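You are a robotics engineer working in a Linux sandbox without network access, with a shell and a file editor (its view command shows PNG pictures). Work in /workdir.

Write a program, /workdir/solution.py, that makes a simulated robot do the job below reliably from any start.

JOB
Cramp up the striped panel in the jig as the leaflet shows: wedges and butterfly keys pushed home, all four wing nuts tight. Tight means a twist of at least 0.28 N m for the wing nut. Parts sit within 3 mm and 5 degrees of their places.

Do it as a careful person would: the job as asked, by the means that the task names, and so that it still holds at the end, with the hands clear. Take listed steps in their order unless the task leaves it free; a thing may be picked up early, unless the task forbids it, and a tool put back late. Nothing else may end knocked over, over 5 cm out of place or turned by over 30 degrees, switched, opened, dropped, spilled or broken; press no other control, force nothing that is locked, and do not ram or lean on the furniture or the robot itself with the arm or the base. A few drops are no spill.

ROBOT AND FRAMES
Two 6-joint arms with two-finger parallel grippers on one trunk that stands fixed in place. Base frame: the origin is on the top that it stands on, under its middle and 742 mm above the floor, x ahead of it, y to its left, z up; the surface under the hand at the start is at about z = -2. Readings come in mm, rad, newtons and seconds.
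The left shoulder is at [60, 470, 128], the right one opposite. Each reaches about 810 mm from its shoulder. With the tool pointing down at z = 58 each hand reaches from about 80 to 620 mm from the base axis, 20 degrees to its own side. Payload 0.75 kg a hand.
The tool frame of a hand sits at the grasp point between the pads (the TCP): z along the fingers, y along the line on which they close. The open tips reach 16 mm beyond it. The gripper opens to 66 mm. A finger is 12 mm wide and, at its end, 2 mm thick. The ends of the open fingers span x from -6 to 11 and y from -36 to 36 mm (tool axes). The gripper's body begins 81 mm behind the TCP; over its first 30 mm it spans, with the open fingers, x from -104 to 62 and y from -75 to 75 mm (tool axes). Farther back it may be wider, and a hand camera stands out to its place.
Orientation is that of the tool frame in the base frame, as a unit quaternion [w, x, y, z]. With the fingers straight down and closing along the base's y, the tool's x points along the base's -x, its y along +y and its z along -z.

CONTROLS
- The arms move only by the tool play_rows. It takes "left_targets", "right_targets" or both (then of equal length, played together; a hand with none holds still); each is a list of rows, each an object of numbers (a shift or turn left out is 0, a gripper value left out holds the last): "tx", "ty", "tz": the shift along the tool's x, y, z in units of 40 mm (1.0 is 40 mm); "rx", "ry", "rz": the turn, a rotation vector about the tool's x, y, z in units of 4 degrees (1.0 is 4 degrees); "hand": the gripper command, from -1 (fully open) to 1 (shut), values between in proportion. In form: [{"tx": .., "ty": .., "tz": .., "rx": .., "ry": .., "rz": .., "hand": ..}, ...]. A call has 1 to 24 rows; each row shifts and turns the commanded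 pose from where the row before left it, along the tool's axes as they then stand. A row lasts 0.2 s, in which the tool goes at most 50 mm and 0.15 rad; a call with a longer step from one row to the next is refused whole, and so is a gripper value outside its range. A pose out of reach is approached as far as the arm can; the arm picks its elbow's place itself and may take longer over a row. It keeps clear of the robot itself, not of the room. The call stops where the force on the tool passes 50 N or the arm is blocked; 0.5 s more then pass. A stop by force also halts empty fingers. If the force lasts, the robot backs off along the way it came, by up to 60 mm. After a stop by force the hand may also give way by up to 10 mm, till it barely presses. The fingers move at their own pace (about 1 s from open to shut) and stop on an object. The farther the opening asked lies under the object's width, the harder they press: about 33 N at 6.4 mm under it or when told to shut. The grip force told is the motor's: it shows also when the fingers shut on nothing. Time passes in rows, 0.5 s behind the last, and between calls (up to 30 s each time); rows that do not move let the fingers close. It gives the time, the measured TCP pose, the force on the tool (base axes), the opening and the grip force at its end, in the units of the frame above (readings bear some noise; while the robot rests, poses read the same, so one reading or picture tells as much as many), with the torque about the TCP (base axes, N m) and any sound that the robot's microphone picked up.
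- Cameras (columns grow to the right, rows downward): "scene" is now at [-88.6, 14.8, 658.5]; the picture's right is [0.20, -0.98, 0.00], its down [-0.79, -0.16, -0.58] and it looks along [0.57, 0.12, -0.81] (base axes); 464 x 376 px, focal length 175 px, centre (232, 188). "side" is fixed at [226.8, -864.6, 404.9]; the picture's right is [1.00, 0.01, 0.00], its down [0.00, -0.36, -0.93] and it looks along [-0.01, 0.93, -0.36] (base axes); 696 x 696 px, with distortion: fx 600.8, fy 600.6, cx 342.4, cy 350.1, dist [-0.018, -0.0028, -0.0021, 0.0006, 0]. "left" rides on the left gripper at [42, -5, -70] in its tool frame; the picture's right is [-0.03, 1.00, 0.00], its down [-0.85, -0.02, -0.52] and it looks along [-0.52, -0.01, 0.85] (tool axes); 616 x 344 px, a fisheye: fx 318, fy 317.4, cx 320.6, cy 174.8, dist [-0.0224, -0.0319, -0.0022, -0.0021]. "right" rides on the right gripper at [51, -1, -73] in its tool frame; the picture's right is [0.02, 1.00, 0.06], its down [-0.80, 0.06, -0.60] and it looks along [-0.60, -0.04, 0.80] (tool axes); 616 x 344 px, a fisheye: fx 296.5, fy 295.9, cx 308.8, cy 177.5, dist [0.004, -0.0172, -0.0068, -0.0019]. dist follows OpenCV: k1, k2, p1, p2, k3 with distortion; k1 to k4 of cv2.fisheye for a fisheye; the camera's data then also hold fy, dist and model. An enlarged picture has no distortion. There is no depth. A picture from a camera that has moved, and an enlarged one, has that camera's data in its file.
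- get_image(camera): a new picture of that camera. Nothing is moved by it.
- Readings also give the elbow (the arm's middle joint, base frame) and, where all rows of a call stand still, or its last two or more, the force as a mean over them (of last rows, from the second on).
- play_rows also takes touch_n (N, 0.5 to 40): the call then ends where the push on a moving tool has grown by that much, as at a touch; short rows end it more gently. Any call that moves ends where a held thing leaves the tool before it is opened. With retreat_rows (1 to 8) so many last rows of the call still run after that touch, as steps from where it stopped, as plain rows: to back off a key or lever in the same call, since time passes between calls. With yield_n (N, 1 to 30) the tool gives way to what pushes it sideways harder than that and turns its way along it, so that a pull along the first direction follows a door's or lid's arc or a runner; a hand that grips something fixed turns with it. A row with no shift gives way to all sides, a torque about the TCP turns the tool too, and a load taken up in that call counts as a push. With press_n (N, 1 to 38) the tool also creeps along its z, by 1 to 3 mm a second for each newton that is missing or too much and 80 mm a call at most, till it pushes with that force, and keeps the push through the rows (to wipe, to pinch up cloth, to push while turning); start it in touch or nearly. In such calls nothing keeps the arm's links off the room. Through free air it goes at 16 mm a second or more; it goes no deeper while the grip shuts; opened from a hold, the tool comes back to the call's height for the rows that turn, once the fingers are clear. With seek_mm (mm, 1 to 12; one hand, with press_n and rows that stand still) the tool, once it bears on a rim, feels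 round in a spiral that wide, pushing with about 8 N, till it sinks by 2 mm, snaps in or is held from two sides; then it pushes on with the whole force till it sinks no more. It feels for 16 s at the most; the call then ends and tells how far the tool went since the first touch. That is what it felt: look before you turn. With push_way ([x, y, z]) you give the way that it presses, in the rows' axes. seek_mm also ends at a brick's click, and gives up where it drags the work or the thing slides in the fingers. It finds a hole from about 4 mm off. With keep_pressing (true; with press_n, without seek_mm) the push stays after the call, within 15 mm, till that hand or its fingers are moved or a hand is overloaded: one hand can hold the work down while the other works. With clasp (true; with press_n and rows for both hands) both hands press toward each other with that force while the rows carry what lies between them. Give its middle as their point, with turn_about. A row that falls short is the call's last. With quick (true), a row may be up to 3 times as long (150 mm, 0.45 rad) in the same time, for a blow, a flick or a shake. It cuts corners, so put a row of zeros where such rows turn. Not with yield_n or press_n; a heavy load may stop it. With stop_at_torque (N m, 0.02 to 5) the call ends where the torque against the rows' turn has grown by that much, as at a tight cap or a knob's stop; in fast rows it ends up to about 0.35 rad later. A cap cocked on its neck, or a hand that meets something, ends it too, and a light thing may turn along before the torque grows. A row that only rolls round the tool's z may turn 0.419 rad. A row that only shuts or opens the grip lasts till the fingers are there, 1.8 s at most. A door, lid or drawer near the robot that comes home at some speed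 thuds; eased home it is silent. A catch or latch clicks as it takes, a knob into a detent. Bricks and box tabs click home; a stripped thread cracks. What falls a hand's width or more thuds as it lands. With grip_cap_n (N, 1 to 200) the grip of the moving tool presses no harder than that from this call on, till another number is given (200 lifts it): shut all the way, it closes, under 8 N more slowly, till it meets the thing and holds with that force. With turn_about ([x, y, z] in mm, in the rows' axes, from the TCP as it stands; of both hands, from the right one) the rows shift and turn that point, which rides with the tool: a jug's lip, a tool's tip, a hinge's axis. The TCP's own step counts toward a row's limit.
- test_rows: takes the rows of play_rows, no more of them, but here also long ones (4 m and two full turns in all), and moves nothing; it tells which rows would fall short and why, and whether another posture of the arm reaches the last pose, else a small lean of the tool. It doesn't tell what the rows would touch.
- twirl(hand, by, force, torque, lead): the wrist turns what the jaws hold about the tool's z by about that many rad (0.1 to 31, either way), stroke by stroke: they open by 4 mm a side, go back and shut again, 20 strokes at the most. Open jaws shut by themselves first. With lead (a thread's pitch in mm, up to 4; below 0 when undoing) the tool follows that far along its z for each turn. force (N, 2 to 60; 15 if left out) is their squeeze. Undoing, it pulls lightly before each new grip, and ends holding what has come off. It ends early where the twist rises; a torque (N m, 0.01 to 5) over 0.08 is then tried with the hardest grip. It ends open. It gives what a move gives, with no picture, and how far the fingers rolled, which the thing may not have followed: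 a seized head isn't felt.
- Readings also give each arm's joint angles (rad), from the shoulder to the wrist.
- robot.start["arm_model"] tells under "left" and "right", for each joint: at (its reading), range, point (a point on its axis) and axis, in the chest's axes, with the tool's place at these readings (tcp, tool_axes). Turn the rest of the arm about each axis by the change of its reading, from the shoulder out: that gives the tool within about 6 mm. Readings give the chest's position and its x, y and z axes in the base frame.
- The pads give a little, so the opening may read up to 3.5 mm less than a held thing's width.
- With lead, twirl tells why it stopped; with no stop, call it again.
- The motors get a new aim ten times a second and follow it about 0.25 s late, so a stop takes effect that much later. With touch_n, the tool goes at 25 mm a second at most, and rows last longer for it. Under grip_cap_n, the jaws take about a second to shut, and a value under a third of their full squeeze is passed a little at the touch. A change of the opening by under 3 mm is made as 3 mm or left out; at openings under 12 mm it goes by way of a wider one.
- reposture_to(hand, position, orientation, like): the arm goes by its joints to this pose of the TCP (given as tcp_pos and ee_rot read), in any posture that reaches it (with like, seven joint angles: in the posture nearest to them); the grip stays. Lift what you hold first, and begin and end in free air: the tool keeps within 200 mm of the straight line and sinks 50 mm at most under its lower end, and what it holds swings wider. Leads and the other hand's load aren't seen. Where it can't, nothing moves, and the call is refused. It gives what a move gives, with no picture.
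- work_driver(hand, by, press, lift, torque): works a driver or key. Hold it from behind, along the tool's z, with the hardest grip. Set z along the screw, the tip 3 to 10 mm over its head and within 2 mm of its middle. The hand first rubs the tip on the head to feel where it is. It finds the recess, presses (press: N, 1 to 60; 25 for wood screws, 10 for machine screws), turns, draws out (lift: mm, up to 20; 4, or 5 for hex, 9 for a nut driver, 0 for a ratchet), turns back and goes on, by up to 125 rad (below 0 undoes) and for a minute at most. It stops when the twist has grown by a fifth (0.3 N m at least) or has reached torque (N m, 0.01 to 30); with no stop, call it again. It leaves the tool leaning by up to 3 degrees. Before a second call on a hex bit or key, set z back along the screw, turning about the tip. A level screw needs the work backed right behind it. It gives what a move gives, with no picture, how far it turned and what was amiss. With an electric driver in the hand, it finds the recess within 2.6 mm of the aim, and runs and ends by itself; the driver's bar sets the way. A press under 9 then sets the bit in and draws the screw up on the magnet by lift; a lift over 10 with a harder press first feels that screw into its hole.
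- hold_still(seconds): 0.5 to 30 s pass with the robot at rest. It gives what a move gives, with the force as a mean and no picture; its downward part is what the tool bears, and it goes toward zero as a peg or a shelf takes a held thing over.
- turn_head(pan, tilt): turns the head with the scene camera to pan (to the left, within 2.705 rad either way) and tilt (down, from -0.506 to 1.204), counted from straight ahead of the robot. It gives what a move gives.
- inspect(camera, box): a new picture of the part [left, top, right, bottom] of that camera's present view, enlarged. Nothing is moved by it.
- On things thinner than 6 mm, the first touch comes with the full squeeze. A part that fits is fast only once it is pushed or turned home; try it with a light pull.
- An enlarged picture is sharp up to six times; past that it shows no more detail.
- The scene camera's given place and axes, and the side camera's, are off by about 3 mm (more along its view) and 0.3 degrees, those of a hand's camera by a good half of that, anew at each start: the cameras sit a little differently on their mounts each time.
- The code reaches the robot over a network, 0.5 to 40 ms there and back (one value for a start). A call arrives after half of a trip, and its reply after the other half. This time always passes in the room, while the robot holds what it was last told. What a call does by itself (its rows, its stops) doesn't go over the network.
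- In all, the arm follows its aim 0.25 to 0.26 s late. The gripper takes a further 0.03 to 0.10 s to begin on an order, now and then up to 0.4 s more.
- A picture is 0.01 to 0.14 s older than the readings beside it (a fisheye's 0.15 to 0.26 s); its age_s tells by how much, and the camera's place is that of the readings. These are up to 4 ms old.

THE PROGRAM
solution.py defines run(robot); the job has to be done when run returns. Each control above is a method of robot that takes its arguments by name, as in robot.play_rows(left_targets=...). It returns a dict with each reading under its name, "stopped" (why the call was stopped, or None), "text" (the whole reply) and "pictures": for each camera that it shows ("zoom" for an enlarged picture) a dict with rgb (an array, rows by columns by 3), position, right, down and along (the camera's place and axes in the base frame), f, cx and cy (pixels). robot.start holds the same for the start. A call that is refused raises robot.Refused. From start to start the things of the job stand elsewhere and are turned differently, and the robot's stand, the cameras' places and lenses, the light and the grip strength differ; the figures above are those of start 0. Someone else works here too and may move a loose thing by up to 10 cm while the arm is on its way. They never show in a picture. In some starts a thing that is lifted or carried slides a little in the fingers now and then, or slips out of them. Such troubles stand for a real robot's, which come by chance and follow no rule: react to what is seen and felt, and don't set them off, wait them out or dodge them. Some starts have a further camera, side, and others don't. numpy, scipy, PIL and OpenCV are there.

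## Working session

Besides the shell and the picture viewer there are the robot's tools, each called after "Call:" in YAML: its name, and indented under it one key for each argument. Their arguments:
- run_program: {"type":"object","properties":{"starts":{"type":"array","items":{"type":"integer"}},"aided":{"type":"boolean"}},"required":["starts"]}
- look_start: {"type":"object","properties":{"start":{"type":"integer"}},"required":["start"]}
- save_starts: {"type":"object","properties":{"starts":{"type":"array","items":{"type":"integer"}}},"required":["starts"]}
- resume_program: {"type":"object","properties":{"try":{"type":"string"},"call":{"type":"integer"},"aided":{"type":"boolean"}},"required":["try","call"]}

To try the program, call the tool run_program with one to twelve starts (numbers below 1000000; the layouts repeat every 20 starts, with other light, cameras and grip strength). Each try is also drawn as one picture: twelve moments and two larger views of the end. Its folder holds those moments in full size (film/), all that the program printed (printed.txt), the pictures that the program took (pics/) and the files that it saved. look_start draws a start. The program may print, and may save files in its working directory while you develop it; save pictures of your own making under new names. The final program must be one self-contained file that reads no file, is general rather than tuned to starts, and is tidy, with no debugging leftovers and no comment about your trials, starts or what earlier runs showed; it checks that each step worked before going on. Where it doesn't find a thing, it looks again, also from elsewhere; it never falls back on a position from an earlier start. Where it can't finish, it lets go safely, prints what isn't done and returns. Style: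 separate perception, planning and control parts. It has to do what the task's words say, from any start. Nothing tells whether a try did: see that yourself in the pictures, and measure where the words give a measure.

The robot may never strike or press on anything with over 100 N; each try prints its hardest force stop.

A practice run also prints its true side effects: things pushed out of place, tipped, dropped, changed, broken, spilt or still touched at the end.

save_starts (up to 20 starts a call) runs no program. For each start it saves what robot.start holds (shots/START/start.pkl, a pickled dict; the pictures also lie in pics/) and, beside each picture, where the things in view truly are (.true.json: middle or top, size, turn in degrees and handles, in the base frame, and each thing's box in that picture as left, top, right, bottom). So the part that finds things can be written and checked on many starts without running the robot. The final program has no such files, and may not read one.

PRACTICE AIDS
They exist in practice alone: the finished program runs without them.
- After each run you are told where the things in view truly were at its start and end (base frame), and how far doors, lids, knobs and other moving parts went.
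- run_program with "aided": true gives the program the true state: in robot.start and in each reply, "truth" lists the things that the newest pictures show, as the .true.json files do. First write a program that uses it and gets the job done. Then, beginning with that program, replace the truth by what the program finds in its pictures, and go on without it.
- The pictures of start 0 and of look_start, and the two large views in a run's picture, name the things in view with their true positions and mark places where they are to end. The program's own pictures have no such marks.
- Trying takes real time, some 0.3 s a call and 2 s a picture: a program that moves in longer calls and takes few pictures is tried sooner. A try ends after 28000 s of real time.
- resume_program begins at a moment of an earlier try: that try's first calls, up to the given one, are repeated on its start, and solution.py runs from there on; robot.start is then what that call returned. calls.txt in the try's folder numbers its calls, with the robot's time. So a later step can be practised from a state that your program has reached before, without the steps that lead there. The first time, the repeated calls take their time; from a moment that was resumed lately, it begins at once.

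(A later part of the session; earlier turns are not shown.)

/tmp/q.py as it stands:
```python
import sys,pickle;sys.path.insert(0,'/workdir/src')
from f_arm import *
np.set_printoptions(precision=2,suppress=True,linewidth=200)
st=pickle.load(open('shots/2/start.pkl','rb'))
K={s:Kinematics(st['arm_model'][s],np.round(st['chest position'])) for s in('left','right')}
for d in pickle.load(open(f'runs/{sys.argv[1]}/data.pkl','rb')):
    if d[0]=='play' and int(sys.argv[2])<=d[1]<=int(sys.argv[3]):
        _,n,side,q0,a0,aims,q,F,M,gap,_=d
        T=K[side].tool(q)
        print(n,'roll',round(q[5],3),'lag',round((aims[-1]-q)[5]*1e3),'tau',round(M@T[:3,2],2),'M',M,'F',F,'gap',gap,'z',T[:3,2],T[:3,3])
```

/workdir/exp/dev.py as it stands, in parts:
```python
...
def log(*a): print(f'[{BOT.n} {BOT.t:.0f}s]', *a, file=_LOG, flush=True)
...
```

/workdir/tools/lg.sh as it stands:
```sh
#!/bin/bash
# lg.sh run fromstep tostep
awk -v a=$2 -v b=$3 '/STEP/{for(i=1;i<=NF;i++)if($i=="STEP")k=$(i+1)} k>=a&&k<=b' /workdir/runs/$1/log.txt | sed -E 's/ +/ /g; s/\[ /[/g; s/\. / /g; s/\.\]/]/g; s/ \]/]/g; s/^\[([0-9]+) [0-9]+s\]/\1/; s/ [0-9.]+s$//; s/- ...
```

Call:
run_program:
  starts: [2,3,9,15]

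```text
start 2: the program ran to its end; ended at 182 s after 121 calls; force stops 0; side effects: none; picture: runs/019_start2/film.png
truly, at the start (base frame, mm): dark stave middle [105.0, 232.0, 9.0], turned -108.0 degrees; light stave middle [253.0, 256.0, 9.0], turned -74.0 degrees; dark stave middle [374.0, 245.0, 9.0], turned -79.0 degrees; butterfly key middle [508.0, 166.0, 11.0], turned -70.0 degrees; butterfly key middle [497.0, 249.0, 11.0], turned -102.0 degrees; butterfly key middle [453.0, 189.0, 11.0], turned -69.0 degrees; butterfly key middle [493.0, 316.0, 11.0], turned -65.0 degrees; clamping bar middle [230.0, -296.0, 11.0], turned 5.0 degrees; clamping bar middle [361.0, -376.0, 11.0], turned 4.0 degrees; red wedge middle [557.0, -446.0, 47.0], turned 94.0 degrees; red wedge middle [562.0, -516.0, 47.0], turned 94.0 degrees; thick washer middle [437.0, -455.0, 21.0], turned -81.0 degrees; thick washer middle [443.0, -525.0, 21.0], turned -93.0 degrees; thick washer middle [497.0, -451.0, 21.0], turned -71.0 degrees; thick washer middle [501.0, -520.0, 21.0], turned -89.0 degrees; wing nut middle [307.0, -473.0, 20.0], turned 31.0 degrees
truly, at the end (base frame, mm): dark stave middle [368.0, -80.0, 44.0], turned 97.0 degrees; light stave middle [315.0, -87.0, 44.0], turned -83.0 degrees; dark stave middle [271.0, -92.0, 56.0], turned -83.0 degrees; butterfly key middle [508.0, 166.0, 11.0], turned -70.0 degrees; butterfly key middle [497.0, 249.0, 11.0], turned -102.0 degrees; butterfly key middle [453.0, 189.0, 11.0], turned -69.0 degrees; butterfly key middle [493.0, 316.0, 11.0], turned -65.0 degrees; clamping bar middle [230.0, -296.0, 11.0], turned 5.0 degrees; clamping bar middle [361.0, -376.0, 11.0], turned 4.0 degrees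; red wedge middle [557.0, -446.0, 47.0], turned 94.0 degrees; red wedge middle [562.0, -516.0, 47.0], turned 94.0 degrees; thick washer middle [437.0, -455.0, 21.0], turned -81.0 degrees; thick washer middle [443.0, -525.0, 21.0], turned -93.0 degrees; thick washer middle [497.0, -451.0, 21.0], turned -71.0 degrees; thick washer middle [501.0, -520.0, 21.0], turned -89.0 degrees; wing nut middle [307.0, -473.0, 20.0], turned 31.0 degrees
TROUBLE 106 lay_stave the left arm was stopped: stopped in row 4 (left hand): the held thing left the tool; the commanded pose is now the meas
TROUBLE 121 lay_stave no hand can get at the dark stave
TROUBLE 121 lay_stave no hand can get at the dark stave
TROUBLE 121 lay_stave no hand can get at the dark stave
FAIL 121 Trouble('no hand can get at the dark stave')

start 3: the program ran to its end; ended at 499 s after 305 calls; force stops 4, the hardest at 50 N; side effects: press key is still touched; picture: runs/019_start3/film.png
truly, at the start (base frame, mm): dark stave middle [154.0, 161.0, 10.0], turned -93.0 degrees; light stave middle [289.0, 321.0, 10.0], turned -76.0 degrees; dark stave middle [446.0, 258.0, 10.0], turned -102.0 degrees; butterfly key middle [486.0, 56.0, 12.0], turned -50.0 degrees; butterfly key middle [494.0, 130.0, 12.0], turned -80.0 degrees; butterfly key middle [593.0, 264.0, 12.0], turned -69.0 degrees; butterfly key middle [567.0, 174.0, 12.0], turned -88.0 degrees; clamping bar middle [412.0, -287.0, 12.0], turned 0.0 degrees; clamping bar middle [325.0, -370.0, 12.0], turned 7.0 degrees; red wedge middle [458.0, -481.0, 46.0], turned 84.0 degrees; red wedge middle [451.0, -548.0, 46.0], turned 84.0 degrees; thick washer middle [343.0, -469.0, 21.0], turned 77.0 degrees; thick washer middle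 [336.0, -536.0, 21.0], turned 75.0 degrees; thick washer middle [400.0, -476.0, 21.0], turned -89.0 degrees; thick washer middle [393.0, -542.0, 21.0], turned -77.0 degrees; wing nut middle [223.0, -478.0, 20.0], turned -49.0 degrees
truly, at the end (base frame, mm): dark stave middle [273.0, -79.0, 43.0], turned -94.0 degrees; light stave middle [334.0, -73.0, 63.0], turned -97.0 degrees; dark stave middle [375.0, -85.0, 43.0], turned 86.0 degrees; butterfly key middle [486.0, 56.0, 12.0], turned -50.0 degrees; butterfly key middle [355.0, -61.0, 85.0], turned 86.0 degrees; butterfly key middle [593.0, 264.0, 12.0], turned -69.0 degrees; butterfly key middle [567.0, 174.0, 12.0], turned -88.0 degrees; clamping bar middle [412.0, -287.0, 12.0], turned 0.0 degrees; clamping bar middle [325.0, -370.0, 12.0], turned 7.0 degrees; red wedge middle [238.0, -124.0, 47.0], turned 86.0 degrees; red wedge middle [245.0, -29.0, 46.0], turned 86.0 degrees; thick washer middle [343.0, -469.0, 21.0], turned 77.0 degrees; thick washer middle [335.0, -536.0, 21.0], turned 75.0 degrees; thick washer middle [400.0, -476.0, 21.0], turned -89.0 degrees; thick washer middle [393.0, -542.0, 21.0], turned -77.0 degrees; wing nut middle [223.0, -477.0, 20.0], turned -50.0 degrees
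TROUBLE 226 set_key the left arm was stopped: stopped in row 2 (left hand): the force on the tool passed its limit at 50 N (the readings are
TROUBLE 253 set_key the right arm was stopped: stopped in row 5 (right hand): the force on the tool passed its limit at 50 N (the readings a
TROUBLE 279 set_key the right arm was stopped: stopped in row 5 (right hand): the force on the tool passed its limit at 50 N (the readings a
TROUBLE 305 set_key the right arm was stopped: stopped in row 5 (right hand): the force on the tool passed its limit at 50 N (the readings a
FAIL 305 Trouble('the right arm was stopped: stopped in row 5 (right hand): the force on the tool passed its limit at 50 N (the readings are from after the stop); the commanded pose is now the measured one')

start 9: the program ran to its end; ended at 1006 s after 647 calls; force stops 0; side effects: none; picture: runs/019_start9/film.png
truly, at the start (base frame, mm): dark stave middle [110.0, 216.0, 9.0], turned -100.0 degrees; light stave middle [373.0, 303.0, 9.0], turned -82.0 degrees; dark stave middle [260.0, 291.0, 9.0], turned -63.0 degrees; butterfly key middle [437.0, 120.0, 11.0], turned -100.0 degrees; butterfly key middle [452.0, 228.0, 11.0], turned -97.0 degrees; butterfly key middle [513.0, 226.0, 11.0], turned -107.0 degrees; butterfly key middle [513.0, 307.0, 11.0], turned -101.0 degrees; clamping bar middle [295.0, -251.0, 11.0], turned -6.0 degrees; clamping bar middle [279.0, -337.0, 11.0], turned 3.0 degrees; red wedge middle [472.0, -443.0, 46.0], turned 86.0 degrees; red wedge middle [467.0, -511.0, 46.0], turned 86.0 degrees; thick washer middle [354.0, -435.0, 20.0], turned -105.0 degrees; thick washer middle [350.0, -503.0, 20.0], turned -99.0 degrees; thick washer middle [413.0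, -438.0, 20.0], turned 110.0 degrees; thick washer middle [408.0, -507.0, 20.0], turned 72.0 degrees; wing nut middle [225.0, -445.0, 20.0], turned 101.0 degrees
truly, at the end (base frame, mm): dark stave middle [240.0, -57.0, 43.0], turned -92.0 degrees; light stave middle [292.0, -59.0, 43.0], turned -92.0 degrees; dark stave middle [345.0, -60.0, 43.0], turned 88.0 degrees; butterfly key middle [268.0, 8.0, 55.0], turned -92.0 degrees; butterfly key middle [265.0, -80.0, 55.0], turned -92.0 degrees; butterfly key middle [319.0, -38.0, 56.0], turned -92.0 degrees; butterfly key middle [316.0, -125.0, 56.0], turned 88.0 degrees; clamping bar middle [289.0, -172.0, 65.0], turned -2.0 degrees; clamping bar middle [295.0, 55.0, 65.0], turned -2.0 degrees; red wedge middle [206.0, -104.0, 55.0], turned 88.0 degrees; red wedge middle [209.0, -8.0, 55.0], turned 88.0 degrees; thick washer middle [190.0, 58.0, 80.0], turned -46.0 degrees; thick washer middle [395.0, -175.0, 80.0], turned -96.0 degrees; thick washer middle [101.0, -2.0, 1.0], turned -34.0 degrees; thick washer middle [402.0, 50.0, 80.0], turned -137.0 degrees; wing nut middle [225.0, -445.0, 20.0], turned 101.0 degrees
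TROUBLE 463 slip_on the washer is not in the fingers
TROUBLE 587 slip_on the washer is not in the fingers
TROUBLE 610 slip_on the washer is not in the fingers
TROUBLE 628 slip_on the washer is not in the fingers
TROUBLE 647 slip_on the washer is not in the fingers
FAIL 647 Trouble('the washer is not in the fingers')

start 15: the program ran to its end; ended at 1197 s after 817 calls; force stops 0; side effects: none; picture: runs/019_start15/film.png
truly, at the start (base frame, mm): dark stave middle [169.0, 216.0, 10.0], turned -58.0 degrees; light stave middle [335.0, 251.0, 10.0], turned -86.0 degrees; dark stave middle [451.0, 234.0, 10.0], turned -104.0 degrees; butterfly key middle [503.0, 25.0, 12.0], turned -89.0 degrees; butterfly key middle [505.0, 138.0, 12.0], turned -149.0 degrees; butterfly key middle [608.0, 205.0, 12.0], turned -81.0 degrees; butterfly key middle [578.0, 321.0, 12.0], turned -91.0 degrees; clamping bar middle [369.0, -310.0, 12.0], turned -1.0 degrees; clamping bar middle [386.0, -405.0, 12.0], turned -9.0 degrees; red wedge middle [477.0, -507.0, 48.0], turned 84.0 degrees; red wedge middle [470.0, -576.0, 48.0], turned 84.0 degrees; thick washer middle [358.0, -495.0, 21.0], turned -87.0 degrees; thick washer middle [350.0, -564.0, 21.0], turned -102.0 degrees; thick washer middle [418.0, -500.0, 21.0], turned 65.0 degrees; thick washer middle [410.0, -569.0, 21.0], turned 76.0 degrees; wing nut middle [252.0, -484.0, 21.0], turned -6.0 degrees
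truly, at the end (base frame, mm): dark stave middle [379.0, -114.0, 44.0], turned 84.0 degrees; light stave middle [325.0, -109.0, 44.0], turned 84.0 degrees; dark stave middle [272.0, -103.0, 44.0], turned -96.0 degrees; butterfly key middle [297.0, -128.0, 57.0], turned -96.0 degrees; butterfly key middle [306.0, -40.0, 57.0], turned 84.0 degrees; butterfly key middle [346.0, -178.0, 57.0], turned -95.0 degrees; butterfly key middle [354.0, -89.0, 57.0], turned -96.0 degrees; clamping bar middle [315.0, -224.0, 67.0], turned -6.0 degrees; clamping bar middle [338.0, 6.0, 67.0], turned 174.0 degrees; red wedge middle [235.0, -149.0, 57.0], turned 84.0 degrees; red wedge middle [245.0, -51.0, 57.0], turned 84.0 degrees; thick washer middle [423.0, -234.0, 82.0], turned -54.0 degrees; thick washer middle [206.0, -212.0, 82.0], turned -140.0 degrees; thick washer middle [445.0, -5.0, 82.0], turned 159.0 degrees; thick washer middle [228.0, 17.0, 82.0], turned 138.0 degrees; wing nut middle [252.0, -484.0, 21.0], turned -6.0 degrees
TROUBLE 285 set_key the key is not where it was
TROUBLE 383 set_key the key does not go in
TROUBLE 748 start_nut the nut is not in the fingers
TROUBLE 771 start_nut the nut is not in the fingers
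TROUBLE 794 start_nut the nut is not in the fingers
TROUBLE 817 start_nut the nut is not in the fingers
FAIL 817 Trouble('the nut is not in the fingers')
```

```bash
cd /workdir && tools/lg.sh 019_start3 2 7 200 | sed -E 's/look . dtool \[[^]]*\] seen [0-9]+//' | cut -c1-160
```

```text
88 STEP 2 lay_stave [('dark stave', array([-52., 0]))] real 145
88 HOP dark stave [150 157 -2] left cost 1.4 to [267 -84 32] True
91  jig 0.37/12 dark stave 0.90/326 [-0.4 0.7 0 0 0 -0] injig [-186.5 234.4 -0.1 0 0 -89.2]
92 settle 1 calls True [0.3 1.3 -0.5] [0.3 0.1 0] bend 2.12
93  jig 0.00/0 dark stave 0.86/376 [0.3 -0.2 0 0 0 -0] injig [-186.7 234.1 -0.1 0 0 -89.2]
94 settle 1 calls True [0 0 -0.5] [0.1 -0.3 -0] bend 2.12
95 gap 0 -> 51.0 31.4 N
97  jig 0.55/94 held 0.87/377 [-0.1 -0.3 0 0 0 -0] injig [-189.4 233.9 28 -0.3 0.5 -89.6]
100  jig 0.89/251 held 0.82/381 [-0.3 0.2 -0.1 -0.1 0 0] injig [-54 -0.5 84.2 0 -0.3 -89.8]
107 settle 7 calls False [0.2 0.3 -0.9] [-0.2 0.2 -0.2] bend 0.73
108  jig 0.86/285 held 0.69/378 [0.5 -0.1 0.1 0.1 0 -0.1] injig [-54.1 0 57.2 -0.1 0 -89.9]
108 settle 0 calls True [0.1 0 -0.9] [-0.1 0.1 -0.1] bend 0.73
109 bear [0 0 0] off [-0.3 0.4 2.2] [0 0.3 -0] F [1.7 -3.6 2.4] gap 51.0
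110 gap 58.0 -> 58.0 0.1 N
112  jig 0.83/434 dark stave 0.89/344 [-0.1 -1.6 -0.3 -0.1 0 -0.4] injig [-55.8 0.1 33.7 -0.1 0.1 -90.4]
112 CHECK dark stave [-3.9 0.1 -0.3] 0.1
115  jig 0.66/845
116 settle 1 calls True [0.5 -0.4 0.2] [0 0 0.7] bend 1.47
117 bear [5 -0.3 -0] off [-2.5 0 0.4] [-0.4 0.4 -0.3] F [-15.1 -11.3 2.8] gap 0.0
118 bear [0 0 -0] off [-0.2 1.2 0.3] [-0.2 -0.1 -0.4] F [0.1 -1.6 -0.6] gap 0.0
120  jig 0.67/876 dark stave 0.51/205 [-0.1 0.4 -0.3 0.5 -0.1 0.3] injig [-51.5 0.1 33.3 0.2 -0.4 -90]
120 CHECK dark stave [0.4 0.1 -0.7] 0.4
120 STEP 3 line_up [('dark stave', array([52., -0]))] real 193
122  jig 0.62/519
123 settle 1 calls True [0.9 -0.1 0.5] [0.1 0 0.2] bend 1.65
124 bear [0.3 4 -0] off [-1.9 -0.8 0.3] [0.1 0.2 -0.2] F [-11.3 -17.2 5.1] gap 0.0
125 bear [0 0 -0] off [-0.5 1.4 -0.4] [-0.2 -0.1 -0.4] F [7.3 7.6 -2.4] gap 0.0
126 STEP 4 line_up [('light stave', array([0., -0]))] real 201
128  jig 0.60/681
130 settle 2 calls True [1.2 0.1 0.3] [0.4 -0.1 -0] bend 1.8
131 bear [0.3 4 -0] off [-1.4 -1 -0.2] [-0.1 0.1 0.2] F [-8.1 -15.2 5.5] gap 0.0
132 bear [0 0 -0] off [-2.1 0.4 -1.9] [-0.3 0.1 0.1] F [6.6 8 -1.5] gap 0.0
133 STEP 5 line_up [('dark stave', array([-52., 0]))] real 209
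135  jig 0.57/722
136 settle 1 calls True [0.2 1.2 0.8] [0.2 -0.3 0.1] bend 1.93
137 bear [0.3 4 -0] off [-1.4 -0.5 1] [0.4 -0.2 -0.2] F [-8.2 -17.7 7.5] gap 0.0
138 bear [0 0 -0] off [-1.4 0.1 -2] [0.1 0.1 -0.3] F [4.2 6.7 -1.8] gap 0.0
139 STEP 6 drive_wedge [('wedge', array([-81., 48]))] real 215
139 HOP wedge [451 -557 10] right cost 0.0 to [243 -35 19] True
141  jig 0.00/0 wedge 0.79/60 [0.2 0 0 0 0 0.1] injig [160.6 -462 12.2 0 0 87.7]
142 settle 1 calls True [-0.6 -1 1.5] [0.1 0.1 -0.1] bend 1.51
143  jig 0.00/0 wedge 0.83/73 [0 0 0 0 0 -0.2] injig [160.6 -462 12.2 0 0 87.5]
144 settle 1 calls True [-0.1 0.4 -0.2] [0 -0.3 0] bend 1.56
145 gap 0 -> 28.6 32.5 N
147  jig 0.00/0 held 0.81/105 [0 -0.1 0.3 0 0 -0.1] injig [160.8 -461.8 49.6 0.3 0.3 87.4]
150  jig 0.64/999 held 0.81/102 [0.5 -0.2 -0.2 0.2 -0.2 0.1] injig [-85.2 49.3 79.4 -3 -3.7 89.9]
155 settle 5 calls True [0.3 -0.2 -0.6] [0.1 0.2 0.2] bend 1.13
156  jig 0.62/1027 held 0.83/103 [-0.3 0.3 -0.1 0.1 0 0] injig [-84 47.7 56.3 -3 -2.9 89.8]
156 settle 0 calls True [0.1 -0.2 -0.6] [0 0.3 0.2] bend 1.13
157 bear [0 0 -3] off [-1.6 -1.4 -1.6] [0.4 0.1 -0.2] F [-2.4 -6.7 2.4] gap 28.6
158 bear [0 0 -3.2] off [-1.5 -1 -2.4] [0.5 0.3 -0.1] F [-4.4 -10.3 -1.8] gap 28.6
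159 bear [0 0 -3] off [0.2 -0.6 -0.4] [0.2 -0.1 -0.2] F [0.7 1.2 7.1] gap 28.6
160 bear [0 0 -25] off [0.2 -0.9 -1.4] [0.2 0 -0.1] F [2.7 2.2 22.1] gap 28.6
161 bear [0 0 -2] off [0.1 0 -0.2] [0 0 0] F [2.4 1.2 5.9] gap 28.6
162 gap 35.6 -> 35.6 0.0 N
164  jig 0.62/1021 wedge 0.82/64 [0.4 0.1 0.8 -0.1 0 -0] injig [-81.2 47.3 20.7 -3.5 -3 90]
164 CHECK wedge [0.2 -0.7 -0.8] 0.3
164 STEP 7 drive_wedge [('wedge', array([-81., -48]))] real 258
164 HOP wedge [457 -489 10] right cost 0.0 to [237 -130 19] True
166  jig 0.00/0 wedge 0.83/58 [0.1 -0.1 0 0 0 -0.2] injig [163.1 -393.9 12.1 0 0 87.8]
167 settle 1 calls True [-1.3 -0.2 1.4] [0.2 -0.1 -0.3] bend 1.53
168  jig 0.00/0 wedge 0.86/72 [0 0 0 0 0 -0] injig [163.1 -393.9 12.2 0 0 87.8]
169 settle 1 calls True [0.2 -0.9 0.1] [-0.2 0 0.2] bend 1.56
170 gap 0 -> 28.6 31.9 N
172  jig 0.00/0 held 0.85/105 [0.2 0.2 0.3 -0.2 -0.4 -0.3] injig [164.2 -394.2 49.7 0.2 -0.6 87.1]
174  jig 0.63/700 held 0.84/103 [0.3 -0.3 -0.5 0 0 0.1] injig [-85.7 -47.5 78.7 -3.3 -3.1 89.9]
175 settle 1 calls True [-0.3 -0.1 0.6] [0.1 -0.2 -0.2] bend 1.56
176  jig 0.63/743 held 0.83/106 [-0.1 0.6 0.2 0.4 0 0.2] injig [-84.4 -48.4 57.6 -3.1 -3 90.4]
179 settle 3 calls True [0.2 0.1 0.6] [0 0 0.2] bend 1.56
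180 bear [0 0 -3] off [-1.1 -0.8 -1.8] [0.4 0.3 -0.4] F [0 0.8 3.3] gap 28.6
181 bear [0 0 -3.2] off [-1.1 -0.4 -2.5] [0.3 0.3 -0.4] F [2.8 5.9 1.2] gap 28.6
182 bear [0 0 -3] off [-0.1 -0.4 -0.3] [0.1 0 -0.3] F [0.7 0 5.8] gap 28.6
183 bear [0 0 -25] off [0 -0.4 -1.4] [0.1 0 -0.1] F [-1.6 -1 22] gap 28.6
184 bear [0 0 -2] off [0 0 -0.1] [0 0 0] F [0.1 -1.2 3] gap 28.6
185 gap 35.6 -> 35.6 0.0 N
187  jig 0.63/729 wedge 0.79/64 [0 -0.2 0.5 -0.1 -0.1 -0.1] injig [-81.3 -48.5 20.6 -3.2 -3.1 90]
187 CHECK wedge [0.1 -0.5 -0.9] 0.0
```

```bash
cd /workdir && cat > tools/lg.sh <<'EOF'
#!/bin/bash
# lg.sh run fromstep tostep [width]
awk -v a=$2 -v b=$3 '/STEP/{for(i=1;i<=NF;i++)if($i=="STEP")k=$(i+1)} k>=a&&k<=b' /workdir/runs/$1/log.txt | sed -E 's/ +/ /g; s/\[ /[/g; s/\. / /g; s/\.\]/]/g; s/ \]/]/g; s/^\[([0-9]+) [0-9]+s\]/\1/; s/ [0-9.]+s$//; s/-0 /0 /g; s/look (.) dtool \[[^]]*\] seen [0-9]+/\1/; s/0\./\./g; s/calls //' | grep -v " way " | cut -c1-${4:-160}
EOF
sed -i 's/s\/0\\.\/\\.\/g; //' tools/lg.sh; tools/lg.sh 019_start3 8 8 | head -34
```

```text
187 STEP 8 set_key [('key', array([26., 22]))] real 298
187 HOP key [491 125 -2] left cost 3.2 to [348 -67 42] True
190 l jig 0.59/186 key 0.83/86 [0.3 -0.1 0 0 0 -0.1] injig [157.7 224.8 0 0 0 103.5]
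191 settle 1 True [-1.6 0.1 -0.3] [0 0.1 0.1] bend 1.14
192 l jig 0.62/117 key 0.78/112 [0 -0.1 0 0 0 0.1] injig [157.8 224.8 0 0 0 103.6]
193 settle 1 True [-0.3 0.1 -0.8] [0 0.1 0] bend 1.15
194 gap 0 -> 36.4 32.0 N
196 l jig 0.55/198 held 0.81/121 [-0.1 -0.1 0.3 -0.1 -0.2 0.2] injig [158.6 225.1 28.2 0.8 -0.3 104]
198 l jig 0.91/389 held 0.65/120 [-0.2 0.1 -0.1 0.1 0.1 -0] injig [26.2 23 80.5 -0.6 -0.1 89.9]
200 settle 2 True [0.2 -0.1 -0.2] [0 0 0.2] bend 0.71
201 l jig 0.94/339 held 0.69/118 [0.2 -0.1 0.1 -0.5 -0.1 0.1] injig [26.5 22.1 56.9 -0.5 -0.6 89.9]
201 settle 0 True [0.3 0.1 -0.1] [0.6 0 0.3] bend 0.71
202 bear [0 0 -3] off [-1.1 0.7 0.4] [-0.4 -0.4 -0] F [-6.9 10.5 2.5] gap 36.4
203 bear [0 0 -4.1] off [-0.7 1.8 0.2] [-0.3 -0.4 -0.1] F [-0.1 3 7.9] gap 36.4
204 bear [0 0 -5.2] off [-2 0.1 -0] [-0.3 -0.3 -0.2] F [-0.8 0.7 9.4] gap 36.4
205 l jig 0.94/343 held 0.62/123 [-0.7 -0.5 -0.2 -0.7 2.1 -0.4] injig [25.7 21.7 53.1 -1.7 1.1 89.7]
206 bear [0 0 -6.4] off [-2.2 1 -0.9] [-0.4 -0.6 -0.2] F [-6.5 11.6 3.8] gap 36.4
207 bear [0 0 -7.5] off [-0.3 -0.2 -0.9] [-0.2 -0.1 -0.2] F [8.5 -13.2 10.5] gap 36.4
208 bear [0 0 -8.6] off [-2.5 -0.8 -1.1] [-0.4 -0.4 -0] F [-3.1 4.6 7.5] gap 36.4
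209 l jig 0.94/343 held 0.70/115 [0.3 -0.3 0.2 -0.7 -1.4 0.2] injig [26.3 22.4 52.2 1.1 -1.6 90]
210 bear [0 0 -9.8] off [-0.6 1.6 -0.9] [-0.2 -0.5 -0.3] F [5.6 -6.9 15.7] gap 36.4
211 bear [0 0 -10.9] off [0 0 -0.9] [-0.2 0.1 -0.1] F [7 -12.9 15.2] gap 36.4
212 bear [0 0 -12] off [-1.3 1.4 -1] [-0.6 -0.3 -0.3] F [-4 9.3 11.3] gap 36.4
213 l jig 0.94/346 held 0.64/119 [0.1 0 0.2 -0.4 -0.2 -0.1] injig [26.6 22.3 52.1 0.6 -0.3 89.9]
215 l jig 0.93/344 held 0.72/123 [0 -0.2 0.3 -0.2 0.4 0.2] injig [26.8 22.5 52.7 0.6 -0.9 89.9]
222 settle 7 False [0.6 0.4 -0] [-0.8 -0.4 -0.4] bend 0.61
223 l jig 0.78/352 held 0.72/127 [0.2 -0.4 -0.2 -0.6 0.4 -0.1] injig [27.3 22.8 54.9 0 -0.1 90.1]
226 TEXT ['stops so far: 1, the hardest at 50 N', 'stopped in row 2 (left hand): the force on the tool passed its limit at 50 N (the readings are from after the
226 TROUBLE the left arm was stopped: stopped in row 2 (left hand): the force on the tool passed its limit at 50 N (the readings are from after the stop); the c
227 TEXT ['stops so far: 1, the hardest at 50 N'] None
228 TEXT ['stops so far: 1, the hardest at 50 N'] None
229 TEXT ['stops so far: 1, the hardest at 50 N'] None
230 l jig 0.79/247 held 0.83/120 [0 0.8 -0.6 2.1 -0.8 -0] injig [-184.3 72.5 47.3 1 -1 0.5]
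231 TEXT ['stops so far: 1, the hardest at 50 N'] None
```

```bash
cd /workdir && for r in 9 15; do tools/lg.sh 019_start$r 8 11 | grep -E "STEP|bear|held|CHECK|TROUBLE" | sed -E 's/ gap [0-9.]+$//; s/jig [0-9.\/]+ //; s/held [0-9.\/]+ \[[^]]*\]//; s/\[0 0 -([0-9.]+)\] off (\[[^]]*\]) \[[^]]*\]/\1 \2/' | awk '!/injig \[[-0-9.]+ [-0-9.]+ ([0-3]|[6-9])[0-9]/' ; done | cut -c1-100
```

```text
185 STEP 8 set_key [('key', array([26., 22]))] real 301
202 l  injig [26.1 21.3 57.1 -1.1 0 90]
209 bear 3 [-0.4 -0.7 1] F [-2.4 5 1.2]
210 bear 4.1 [0.1 -0.5 0.8] F [1.3 -2.1 5.8]
211 bear 5.2 [-1.3 -2.7 0.8] F [4.3 -10.2 9.2]
212 l  injig [25.5 21.5 54.2 -0.1 0 89.7]
213 bear 6.4 [-2.2 0.6 -0.1] F [-2 1.8 6.1]
214 bear 7.5 [-0.6 0 -0.2] F [-2 4.8 4.8]
215 bear 8.6 [-3.1 0.1 -0.2] F [-1.7 0.6 7.1]
216 l  injig [25.8 21.9 52.8 -1.7 1 89.7]
217 bear 9.8 [-1.3 0.5 -1] F [-4.6 8.9 5.4]
218 bear 10.9 [-1.1 -1.7 -3.8] F [7.5 -15.6 10.1]
219 bear 3 [0.2 -0.3 3.7] F [3.8 -6.8 10.9]
220 bear 6 [1 0.2 0.8] F [0.2 0.4 6.1]
221 bear 15 [-0.1 -0.4 0.2] F [1.5 -2.7 13.7]
222 bear 2 [0.2 0.1 0.1] F [-2.3 4.4 3.8]
225 CHECK key [0.1 0 0.7] 0.0
225 STEP 9 set_key [('key', array([26., -65]))] real 371
239 bear 3 [-0.8 0.7 0] F [-1.3 -3.7 12]
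263 r  injig [25.3 -66.1 56.6 -1 -0.6 -90.1]
271 bear 3 [0.5 0.6 0] F [1.3 3.5 8.2]
272 bear 4.1 [1.5 1.1 -0.3] F [7.4 7 4.2]
273 bear 5.2 [0.8 -0.7 -0.4] F [-6.3 -8.5 5.8]
274 r  injig [25.9 -64.9 52.8 -0.7 -0.6 -90.3]
275 bear 6.4 [-0.3 1.5 -0.8] F [3.4 7.4 6.9]
276 bear 7.5 [1.5 0 -2.6] F [0.4 -0.9 6.6]
277 bear 3 [-0.3 0.1 5] F [-3.4 -5.4 12.4]
278 bear 6 [0.9 0.9 2.1] F [1.9 1.6 13.9]
279 bear 15 [0.3 -0.2 0.9] F [-2.3 -2.9 18.4]
280 bear 2 [0.1 0.1 0.1] F [-1.4 -2 7.7]
283 CHECK key [0 0 0.9] 0.4
283 STEP 10 set_key [('key', array([-26., -22]))] real 468
303 l  injig [-24.9 -22.7 56.3 -0.2 0 -89.6]
311 l  injig [-25.5 -21.4 58.4 0.2 0.1 -90]
319 bear 3 [0.1 0.4 -3.9] F [3 -6.8 6.6]
320 bear 3 [0.2 0.6 0.3] F [-4.4 9.6 2.9]
321 bear 15 [0 0.6 0.3] F [3.8 -8.2 17.4]
322 bear 2 [0.2 0.2 -0] F [-3.8 10.8 1.6]
325 CHECK key [0.1 0.8 0.2] 0.4
325 STEP 11 set_key [('key', array([-26., 65]))] real 529
341 l  injig [-25.8 64.7 57 0 -0.4 90.6]
342 bear 3 [-0.1 0.6 -0.8] F [0.6 -3.6 4.7]
343 bear 4.1 [0.7 1.9 -1.3] F [-3.4 10.5 1.5]
344 bear 5.2 [-0.4 0.7 -3.5] F [4 -9 5.6]
345 l  injig [-26.1 66 49.7 0.6 -0.2 89.8]
346 bear 3 [-0.2 0.7 2.2] F [1.5 -2.9 9.1]
347 bear 15 [-0.5 0.7 0.1] F [1.3 -0.9 16]
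348 bear 2 [0.2 0.1 0.1] F [1.8 -3.8 5.5]
351 CHECK key [-0.2 0.6 0.1] 0.2
215 STEP 8 set_key [('key', array([26., 22]))] real 338
229 bear 3 [-0.4 0.1 0.8] F [0.2 -3.6 8.3]
248 r  injig [25.9 21.4 56.8 0.2 -0.2 -90.2]
250 bear 3 [-0.7 0 -0.3] F [-5.3 -6.6 5.5]
251 bear 4.1 [-0.2 0.8 -0.4] F [4 3.9 7.7]
252 bear 5.2 [-1.4 -0.8 -0.8] F [-6.6 -9.3 5]
253 r  injig [25.7 22.7 52.2 0.2 0.3 -90]
254 bear 6.4 [-2 1.8 -1.5] F [-2.7 -3.7 6]
255 bear 7.5 [-0.3 1 -1.5] F [1.4 1.8 8.7]
256 bear 8.6 [-2.7 0.9 -1.7] F [-2.1 -2.9 10]
257 r  injig [25.8 22.4 51.5 0.2 0.4 -89.9]
258 bear 9.8 [-1.6 2.9 -2.9] F [0.7 3.2 7.3]
259 bear 3 [-0.2 0.9 4.8] F [2.7 3.6 15.4]
260 bear 6 [0.4 2 0.9] F [5.7 7.8 12.9]
261 bear 15 [-0.4 0.6 0.5] F [3.7 3.7 19.2]
262 bear 2 [0.1 0 0] F [-0.8 -0.5 5.6]
265 CHECK key [-0.2 0.6 0.4] 0.3
265 STEP 9 set_key [('key', array([26., -65]))] real 432
279 bear 3 [-0.3 0.1 0.6] F [1.2 -2.9 8.9]
285 TROUBLE the key is not where it was
301 bear 3 [-1.9 0.8 0.5] F [-0.9 1.3 6.7]
319 r  injig [26.3 -64.6 56.9 0 -0.2 89.8]
320 bear 3 [-0.6 0.7 -0.2] F [0.9 1.1 4.8]
321 bear 4.1 [-0.1 2 -0.3] F [3 4.1 3.6]
322 bear 5.2 [-1.2 0.5 -0.4] F [2.1 1.1 8.7]
323 r  injig [25.7 -65 52.6 -0.5 0.8 90.3]
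324 bear 6.4 [-2.1 1.6 -0.8] F [4.9 7.4 7.3]
325 bear 7.5 [-0.5 0.7 -0.8] F [6 6.4 11.6]
326 bear 8.6 [-3 0.1 -0.8] F [-5.2 -3 9.6]
327 r  injig [25.8 -64.9 52.4 0.5 0.1 90]
328 bear 9.8 [-1.7 2.2 -0.7] F [1.5 3.2 11.5]
329 bear 10.9 [-1.7 0.2 -0.8] F [0.1 0.6 13.4]
330 bear 12 [-3.7 1.6 -0.9] F [-2.9 -1.6 13.4]
331 r  injig [25.8 -64.9 52.2 0.6 0.1 90.2]
333 r  injig [25.8 -65.1 56.4 0.7 0.4 90.3]
334 bear 3 [-0.5 0 0.5] F [6 5.2 2.9]
335 bear 4.1 [0 1 0.2] F [6.6 7 3.7]
336 bear 5.2 [-1.2 -1 0.2] F [-5.1 -7 -1.5]
337 r  injig [25.8 -65.5 52.9 -0.3 0.5 90.1]
338 bear 6.4 [-2.2 0.4 -0.8] F [3.8 6.5 6]
339 bear 7.5 [-0.6 -0.9 -0.7] F [6.9 6.3 7.7]
340 bear 8.6 [-3.2 -1.7 -0.9] F [-1.7 -0.2 4.6]
341 r  injig [25.8 -65.3 52.2 0.1 0.3 90.1]
342 bear 9.8 [-1.9 0.1 -0.9] F [6.6 8.5 9.2]
343 bear 10.9 [-1.9 -2.3 -0.8] F [-3 -4.3 5.2]
344 bear 12 [-3.7 -1.2 -0.9] F [-5.2 -3.3 5.1]
345 r  injig [25.8 -65.2 52.1 0.5 0.2 90.3]
347 r  injig [25.7 -64.9 57.8 0.9 -0.4 90.1]
348 bear 3 [-0.6 -0.2 5.7] F [3.5 2.3 3.3]
349 bear 4.1 [-0.1 0.6 5.2] F [1.9 -0.6 1.9]
350 bear 5.2 [-1.3 -1.6 2.6] F [-5.5 -7.1 -2]
351 r  injig [25.9 -65.4 54.8 -0.1 -0.4 90.1]
352 bear 6.4 [-1.9 0 1.3] F [-4.5 -3.3 -3.4]
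353 bear 7.5 [-0.1 -1.3 1.3] F [4.2 2.5 1.2]
354 bear 8.6 [-2.4 -2.1 0.3] F [-4.9 -5 -1.7]
355 r  injig [25.8 -65.7 53.6 0.2 0.8 90]
356 bear 9.8 [-1.4 -0.9 -0.9] F [7.9 8.4 4.9]
357 bear 10.9 [-1.4 -3.6 -0.9] F [5.5 3.6 5.4]
358 bear 12 [-3.2 -2.6 -0.8] F [2.5 2.9 6.2]
359 r  injig [25.8 -65.8 52.1 0 0.9 90.1]
369 r  injig [25.8 -65.4 55.7 -0.3 0.3 90.4]
371 bear 3 [-0.4 -0.3 1.1] F [-4.1 -0.5 2.1]
372 bear 4.1 [0.2 0.2 0.3] F [2.1 4.2 3.6]
373 bear 5.2 [-1.1 -2.1 -0.6] F [-7.7 -8.2 -1.9]
374 r  injig [25.8 -65.7 52.2 -0.5 0.9 89.8]
375 bear 6.4 [-1.8 -0.4 -1.1] F [2.5 5.3 7.8]
376 bear 7.5 [-0.2 -2 -1.1] F [5.5 4.4 9.8]
377 bear 8.6 [-2.7 -2.7 -1.1] F [-7.1 -7.3 4.5]
378 r  injig [25.9 -65.6 52.1 -0.4 0.5 89.7]
379 bear 9.8 [-1.5 -1.5 -1.2] F [2 5.6 10.6]
380 bear 10.9 [-1.4 -4.2 -1.2] F [-2 -3.6 9.2]
381 bear 12 [-3.4 -3.3 -1.2] F [-6.8 -5.7 8.7]
382 r  injig [25.8 -65.5 52 0.7 0.1 90.3]
383 TROUBLE the key does not go in
389 bear 3 [0 -0.8 0.6] F [-0.1 -1.5 8.1]
407 r  injig [26.3 -65 56.4 -0.3 0.3 90]
408 bear 3 [0.2 -0.3 -1.2] F [4 5.6 9.3]
409 bear 4.1 [1.1 0.2 -1.2] F [6.8 7.7 5.5]
410 bear 5.2 [0.3 -1.8 -1.2] F [-6.7 -9.5 6.9]
411 r  injig [26.1 -65.6 52.3 -0.7 1.7 89.9]
412 bear 6.4 [-0.9 -0.4 -0.9] F [4.8 7 7.7]
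413 bear 7.5 [0.8 -1.7 -1] F [2 0 11.8]
414 bear 8.6 [-1.5 -2.2 -1.7] F [-6.3 -7.2 8.5]
415 r  injig [26.1 -65.6 51.6 -0.1 0.5 90.4]
416 bear 9.8 [-0.2 -1 -1.6] F [3.6 2.1 15.8]
417 bear 10.9 [0 -3.4 -2.3] F [-1.3 -5.3 13.4]
418 bear 3 [-0.1 -0.3 4.9] F [-0.9 -1 15.6]
419 bear 6 [0.4 0.4 1.7] F [2.3 2.9 17]
420 bear 15 [-0.5 -0.2 1] F [-3.9 -3.7 20.8]
421 bear 2 [0.1 -0.1 0] F [-1.1 -1.6 9.5]
424 CHECK key [0 -0.6 0.9] 0.5
424 STEP 10 set_key [('key', array([-26., -22]))] real 719
444 l  injig [-26 -23.5 59.5 0.7 -0.4 90.5]
450 l  injig [-26.1 -22.4 55.9 -0.7 -0.6 90]
451 bear 3 [-0.6 0.1 0.1] F [-4 9.8 1.1]
452 bear 4.1 [0.1 1.2 -0.1] F [5.3 -7.2 10]
453 bear 5.2 [-1.3 -0.7 -0.1] F [3.4 -8.9 9.3]
454 l  injig [-26.1 -21.9 56.7 1.3 -1.1 89.7]
455 bear 6.4 [-1.3 1.3 3.3] F [3.4 -7 12.6]
456 bear 7.5 [0.3 0.4 0.9] F [-2.2 5.6 9]
457 bear 8.6 [-2 0.1 0.8] F [-2.1 5 10.6]
458 l  injig [-25.9 -21.8 54.3 0.6 0.3 89.7]
459 bear 9.8 [-0.4 2 -0.1] F [4.5 -7.9 13.4]
460 bear 10.9 [-0.2 0.1 -3] F [9.1 -18.1 12.3]
461 bear 3 [0.1 0.6 5] F [3.6 -6.2 11.8]
462 bear 6 [0.9 1.6 5] F [-2.7 8.1 11.5]
463 bear 9 [-0.1 0 5.1] F [2.4 -6.6 14.1]
464 l  injig [-25.9 -21.6 48.9 -0.1 -0.1 90]
465 bear 15 [-0.1 0.7 5] F [3.9 -7.9 19.5]
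466 bear 2 [0 -0.1 -0.1] F [-3.3 3.7 3.1]
469 CHECK key [-0.7 0.5 4.8] 0.2
475 bear 18 [-2.6 -2.7 -0.3] F [1.4 1.9 27.3]
476 bear 0 [-0.6 -0.8 -2.1] F [-0.6 -0.3 -6.6]
478 CHECK key [-0.2 0.8 0.3] 0.2
478 STEP 11 set_key [('key', array([-26., 65]))] real 821
514 r  injig [-26.1 64.1 58 -0.1 0.2 -90.1]
517 bear 3 [-0.3 0.8 -0.5] F [-0.2 -1.1 5.4]
518 bear 4.1 [0.4 2 -0.6] F [4.4 7.3 6.8]
519 bear 5.2 [-0.9 0.3 -0.5] F [-1.7 -5 6.8]
520 r  injig [-25.9 66.1 52.6 2 0.8 -89.9]
521 bear 6.4 [-0.8 3.3 -1.3] F [-5.3 -9.8 2.5]
522 bear 7.5 [1.2 2.6 -1.3] F [6.1 8.2 9.4]
523 bear 8.6 [-0.8 2.7 -1.3] F [5.5 12.3 13.2]
524 r  injig [-25.9 65.4 51.8 -0.1 -0.1 -89.8]
525 bear 9.8 [0.2 4.3 -1.6] F [8.3 16.4 8.2]
526 bear 10.9 [0.4 2.1 -1.4] F [-0.7 -2.4 10.4]
527 bear 12 [-1.3 3.5 -1.8] F [-1.2 -1.6 10.1]
528 r  injig [-26.1 65.1 51.1 0.2 0.6 -89.8]
530 r  injig [-26.3 64.7 52.9 -0.2 0.7 -89.8]
537 r  injig [-26 65.2 57.1 -0.1 0.6 -90.3]
538 bear 3 [0 0.4 2.6] F [0.9 2.8 10.8]
539 bear 4.1 [0.9 1.6 2.8] F [-0.6 -2.2 8.7]
540 bear 5.2 [0.2 -0.1 0.1] F [-0.8 -1.8 9]
541 r  injig [-26 65.2 52.8 0.1 0.3 -90.1]
542 bear 6.4 [-0.9 1.8 -0.2] F [-0.4 3.3 11]
543 bear 7.5 [1 0.3 -6.2] F [1.1 -1.8 3.8]
544 bear 3 [0 -0.1 0] F [3.8 6.8 11.5]
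545 bear 15 [0 0 0.1] F [-0.5 -2.3 18.9]
546 bear 2 [0.1 0 0] F [-1.9 -2.8 6.9]
549 CHECK key [0.1 -0.1 0.1] 0.3
```

```bash
cd /workdir && grep -E "^\[(27[6-9]|28[0-9]|30[0-9]) " runs/019_start15/log.txt | sed -E 's/ +/ /g' | cut -c1-190; echo; grep -E "^\[(74[0-9]) " runs/019_start15/log.txt | sed -E 's/ +/ /g' | cut -c1-190; echo; grep -E "^\[(45[3-9]|46[0-3]|58[0-7]|60[3-9]|610) " runs/019_start9/log.txt | sed -E 's/ +/ /g' | cut -c1-190; python tools/show.py 019_start15 285 746 k=.7 c=2
```

```text
[277 454s] look l dtool [ 0.3 0. 0.5 0.1 -0. 0.1] seen 3 jig 0.73/313 held 0.67/126 [ 0.2 -0. 0. -0.1 -0.1 0. ] injig [-192.9 88.6 34. 0.2 -0.5 135. ] 0.2s
[278 456s] settle 1 calls True [-0. 0.3 -0.3] [ 0. -0. 0.1] bend 1.13
[279 457s] bear [-0. -0. -3.] off [-0.3 0.1 0.6] [ 0.1 -0. -0. ] F [ 1.2 -2.9 8.9] gap 37.8
[280 459s] gap 44.8 -> 44.6 0.1 N
[281 461s] HOP key [140. 0. -2.] right cost 0.0 to [ 350. -179. 43.] True 0.0s
[281 461s] way l [[145, -6, 90], [320, 445, 290]] 0.1s
[282 466s] way r [[137, 3, 120], [137, 3, 73]] 0.1s
[285 473s] look r dtool [ 0.3 -0. -0.1 -0.1 -0. -0. ] seen 1 jig 0.58/227 key 0.00/97 [0. 0. 0. 0. 0. 0.] injig [-193.7 87.2 0. 0. 0. 135. ] 0.2s
[285 473s] TROUBLE the key is not where it was
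[286 475s] way r [[320, -495, 290]] 0.0s
[287 480s] HOP key [615. 207. -2.] left cost 3.2 to [140. 0. -2.] False 0.2s
[287 480s] way l [[614, 215, 71]] 0.0s
[289 484s] look l dtool [ 0.1 -0.2 -0.7 0. -0.1 0. ] seen 1 jig 0.00/0 key 0.85/90 [-0.6 0.9 -0. 0. 0. -0.3] injig [243.6 331.1 -0. 0. 0. 105.2] 0.1s
[300 503s] settle 1 calls True [ 0.3 -0.1 -0.6] [ 0.2 -0.2 0.1] bend 1.43
[301 505s] bear [-0. -0. -3.] off [-1.9 0.8 0.5] [-0.5 0.1 0.1] F [-0.9 1.3 6.7] gap 37.8
[302 506s] gap 44.8 -> 44.6 0.0 N
[303 508s] HOP key [138. 1. -2.] right cost 0.0 to [ 350. -179. 43.] True 0.0s
[303 508s] way l [[144, 5, 120], [320, 445, 290]] 0.1s
[304 513s] way r [[141, 3, 120], [141, 3, 73]] 0.1s
[307 520s] look r dtool [-0.6 -0.1 0.5 -0.1 -0. 0.1] seen 4 jig 0.74/373 key 0.78/95 [ 0.4 -0.6 0. -0. -0. -0.2] injig [-194.8 87.7 0. 0. 0. 44.8] 0.3s
[308 522s] settle 1 calls True [-0.7 -0.3 0.1] [ 0.1 -0.3 0.1] bend 1.22
[309 522s] look r dtool [-0.1 -0.2 0.3 -0. -0.1 0. ] seen 4 jig 0.72/334 key 0.74/124 [-0.2 0.1 0. 0. -0. -0. ] injig [-195. 87.6 0.1 0. 0. 44.7] 0.2s

[746 1107s] settle 7 calls False [ 3.6 -0.3 41.1] [ 0.1 -0. 0. ] bend 2.53
[747 1108s] gap 0 -> 0.0 23.1 N
[748 1110s] gap 48.3 -> 48.2 0.1 N
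[748 1110s] TROUBLE the nut is not in the fingers
[749 1112s] way r [[320, -495, 290]] 0.0s

[453 714s] settle 7 calls False [0.2 0.5 8.5] [-0.2 0. -0.1] bend 1.3
[454 714s] look l dtool [-0.5 0.2 0.1 0.1 -0. -0. ] seen 9 jig 0.66/233 washer 0.91/92 [-0.1 -0.1 0.1 0. -0. -0.9] injig [-191.7 49.7 0.1 -0. 0. -62.2] 0.3s
[461 720s] settle 7 calls False [ 0.4 0.4 19.6] [-0.4 0. -1. ] bend 1.3
[462 721s] gap 0 -> 0.0 22.7 N
[463 722s] gap 32.3 -> 31.9 0.1 N
[463 722s] TROUBLE the washer is not in the fingers
[585 914s] settle 7 calls False [-0.4 -0. 11.6] [ 0. -0. -0.5] bend 1.32
[586 916s] gap 0 -> 0.0 24.7 N
[587 917s] gap 32.3 -> 31.9 0.0 N
[587 917s] TROUBLE the washer is not in the fingers
[608 946s] settle 7 calls False [-1.9 -0.5 14.6] [0.7 0.1 1.4] bend 1.32
[609 948s] gap 0 -> 0.0 24.7 N
[610 949s] gap 32.3 -> 31.9 0.1 N
[610 949s] TROUBLE the washer is not in the fingers
```

View /workdir/view/a.png

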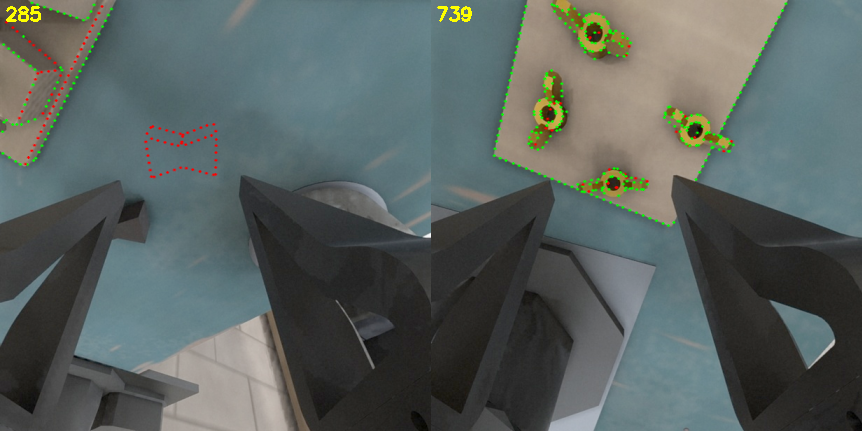

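```bash
cd /workdir && grep -E "^\[(72[6-9]|73[0-9]) " runs/019_start15/log.txt | sed -E 's/ +/ /g' | cut -c1-190; sed -n '741,743p' runs/019_start15/calls.txt | cut -c1-400; sed -i "s#shots/2/start.pkl#shots/0/start.pkl#" /tmp/q.py; python /tmp/q.py 019_start15 728 746 | cut -d' ' -f1,12- | head -8; python /tmp/q.py 019_start9 444 456 | cut -d' ' -f1,12- | head -5;  grep -E "HOP washer" runs/019_start9/log.txt | head -4; grep -rn "test_rows" exp/*.py tools/*.py | head -3
```

```text
[726 1083s] gap 30.0 -> 29.5 0.0 N
[728 1085s] look r dtool [ 0.3 0.2 -0.1 0. -0. 0. ] seen 9 jig 0.71/461 washer 0.75/61 [ 0.3 -0.8 -0. 0.1 0. -0. ] injig [-105.2 -112.2 78. 0. 0. 60. ] 0.3s
[728 1085s] CHECK washer [ 0.8 -0.2 -0. ] 0.1
[728 1085s] STEP 22 start_nut [('nut', array([106., 112.]))] real 1262
[728 1085s] HOP nut [ 228. -535. 8.] right cost 3.2 to [450. -5. 89.] True 0.3s
[728 1085s] way r [[209, -211, 150], [220, -537, 150], [220, -537, 79]] 0.2s
[731 1095s] look r dtool [ 6. 2.5 -1.7 -0.1 0.2 0. ] seen 5 jig 0.00/0 nut 0.84/94 [-0.1 -0.2 -0. 0. -0. 0.1] injig [ -57.2 -419.3 9.9 -0. 0. -65.7] 0.2s
[738 1101s] settle 7 calls False [ 3.3 -0.1 19. ] [0.1 0. 0.1] bend 2.53
[739 1101s] look r dtool [ 1.1 0.7 -0.2 -0. -0. 0. ] seen 5 jig 0.00/0 nut 0.79/107 [-0.1 -0. -0. -0. -0. -0. ] injig [ -57.2 -419.2 9.9 -0. 0. -65.8] 0.2s
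741 1103.3 s play_rows
742 1104.0 s play_rows
743 1104.7 s play_rows
730 0.11 -0.03] F [0.9 0.1 4. ] gap 52.9 z [ 0.25  0.01 -0.97] [ 212.06 -538.67   81.55]
732 0.13 -0.02] F [2.4 1.1 4.1] gap 52.9 z [ 0.24  0.02 -0.97] [ 209.57 -537.53   68.12]
733 0.16 -0.04] F [1.5 1.6 5.1] gap 52.9 z [ 0.24  0.02 -0.97] [ 209.7  -537.56   67.88]
734 0.16 -0.02] F [1.5 1.6 5.1] gap 52.9 z [ 0.24  0.02 -0.97] [ 209.7  -537.56   67.88]
735 0.18 -0.04] F [2.5 1.3 4.4] gap 52.9 z [ 0.24  0.02 -0.97] [ 209.62 -537.56   67.87]
736  ] F [2.2 1.8 4.1] gap 52.9 z [ 0.24  0.02 -0.97] [ 209.62 -537.56   67.87]
737 0.18 -0.05] F [1.5 0.8 5.6] gap 52.9 z [ 0.24  0.02 -0.97] [ 209.62 -537.56   67.87]
738 0.16 -0.01] F [2.1 1.6 4.8] gap 52.9 z [ 0.24  0.02 -0.97] [ 209.62 -537.56   67.87]
445  0.05 -0.02] F [0.5 0.1 3.4] gap 37.2 z [ 0.23 -0.05 -0.97] [ 93.62 -13.33  55.81]
447 F [-1.4 -0.8  2.3] gap 37.2 z [ 0.22 -0.06 -0.97] [ 93.49 -13.72  36.14]
448 F [-1.  -0.9  2.5] gap 37.2 z [ 0.22 -0.06 -0.97] [ 93.5  -13.65  36.02]
449 F [-0.7 -1.   3.2] gap 37.2 z [ 0.22 -0.06 -0.97] [ 93.5  -13.65  36.02]
450  0.11] F [-0.8 -1.5  3.4] gap 37.2 z [ 0.22 -0.06 -0.97] [ 93.5  -13.65  36.02]
[425 659s] HOP washer [ 416. -439.   17.] right cost 0.0 to [104.   0.  -2.] False 1.5s
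[441 694s] HOP washer [104.  -1.  -2.] left cost 1.4 to [407.  51.  77.] True 0.2s
[465 730s] HOP washer [ 411. -508.   17.] right cost 0.0 to [116.  60.  -2.] False 1.5s
[482 765s] HOP washer [115.  59.  -2.] left cost 1.4 to [407.  51.  77.] True 0.2s
```

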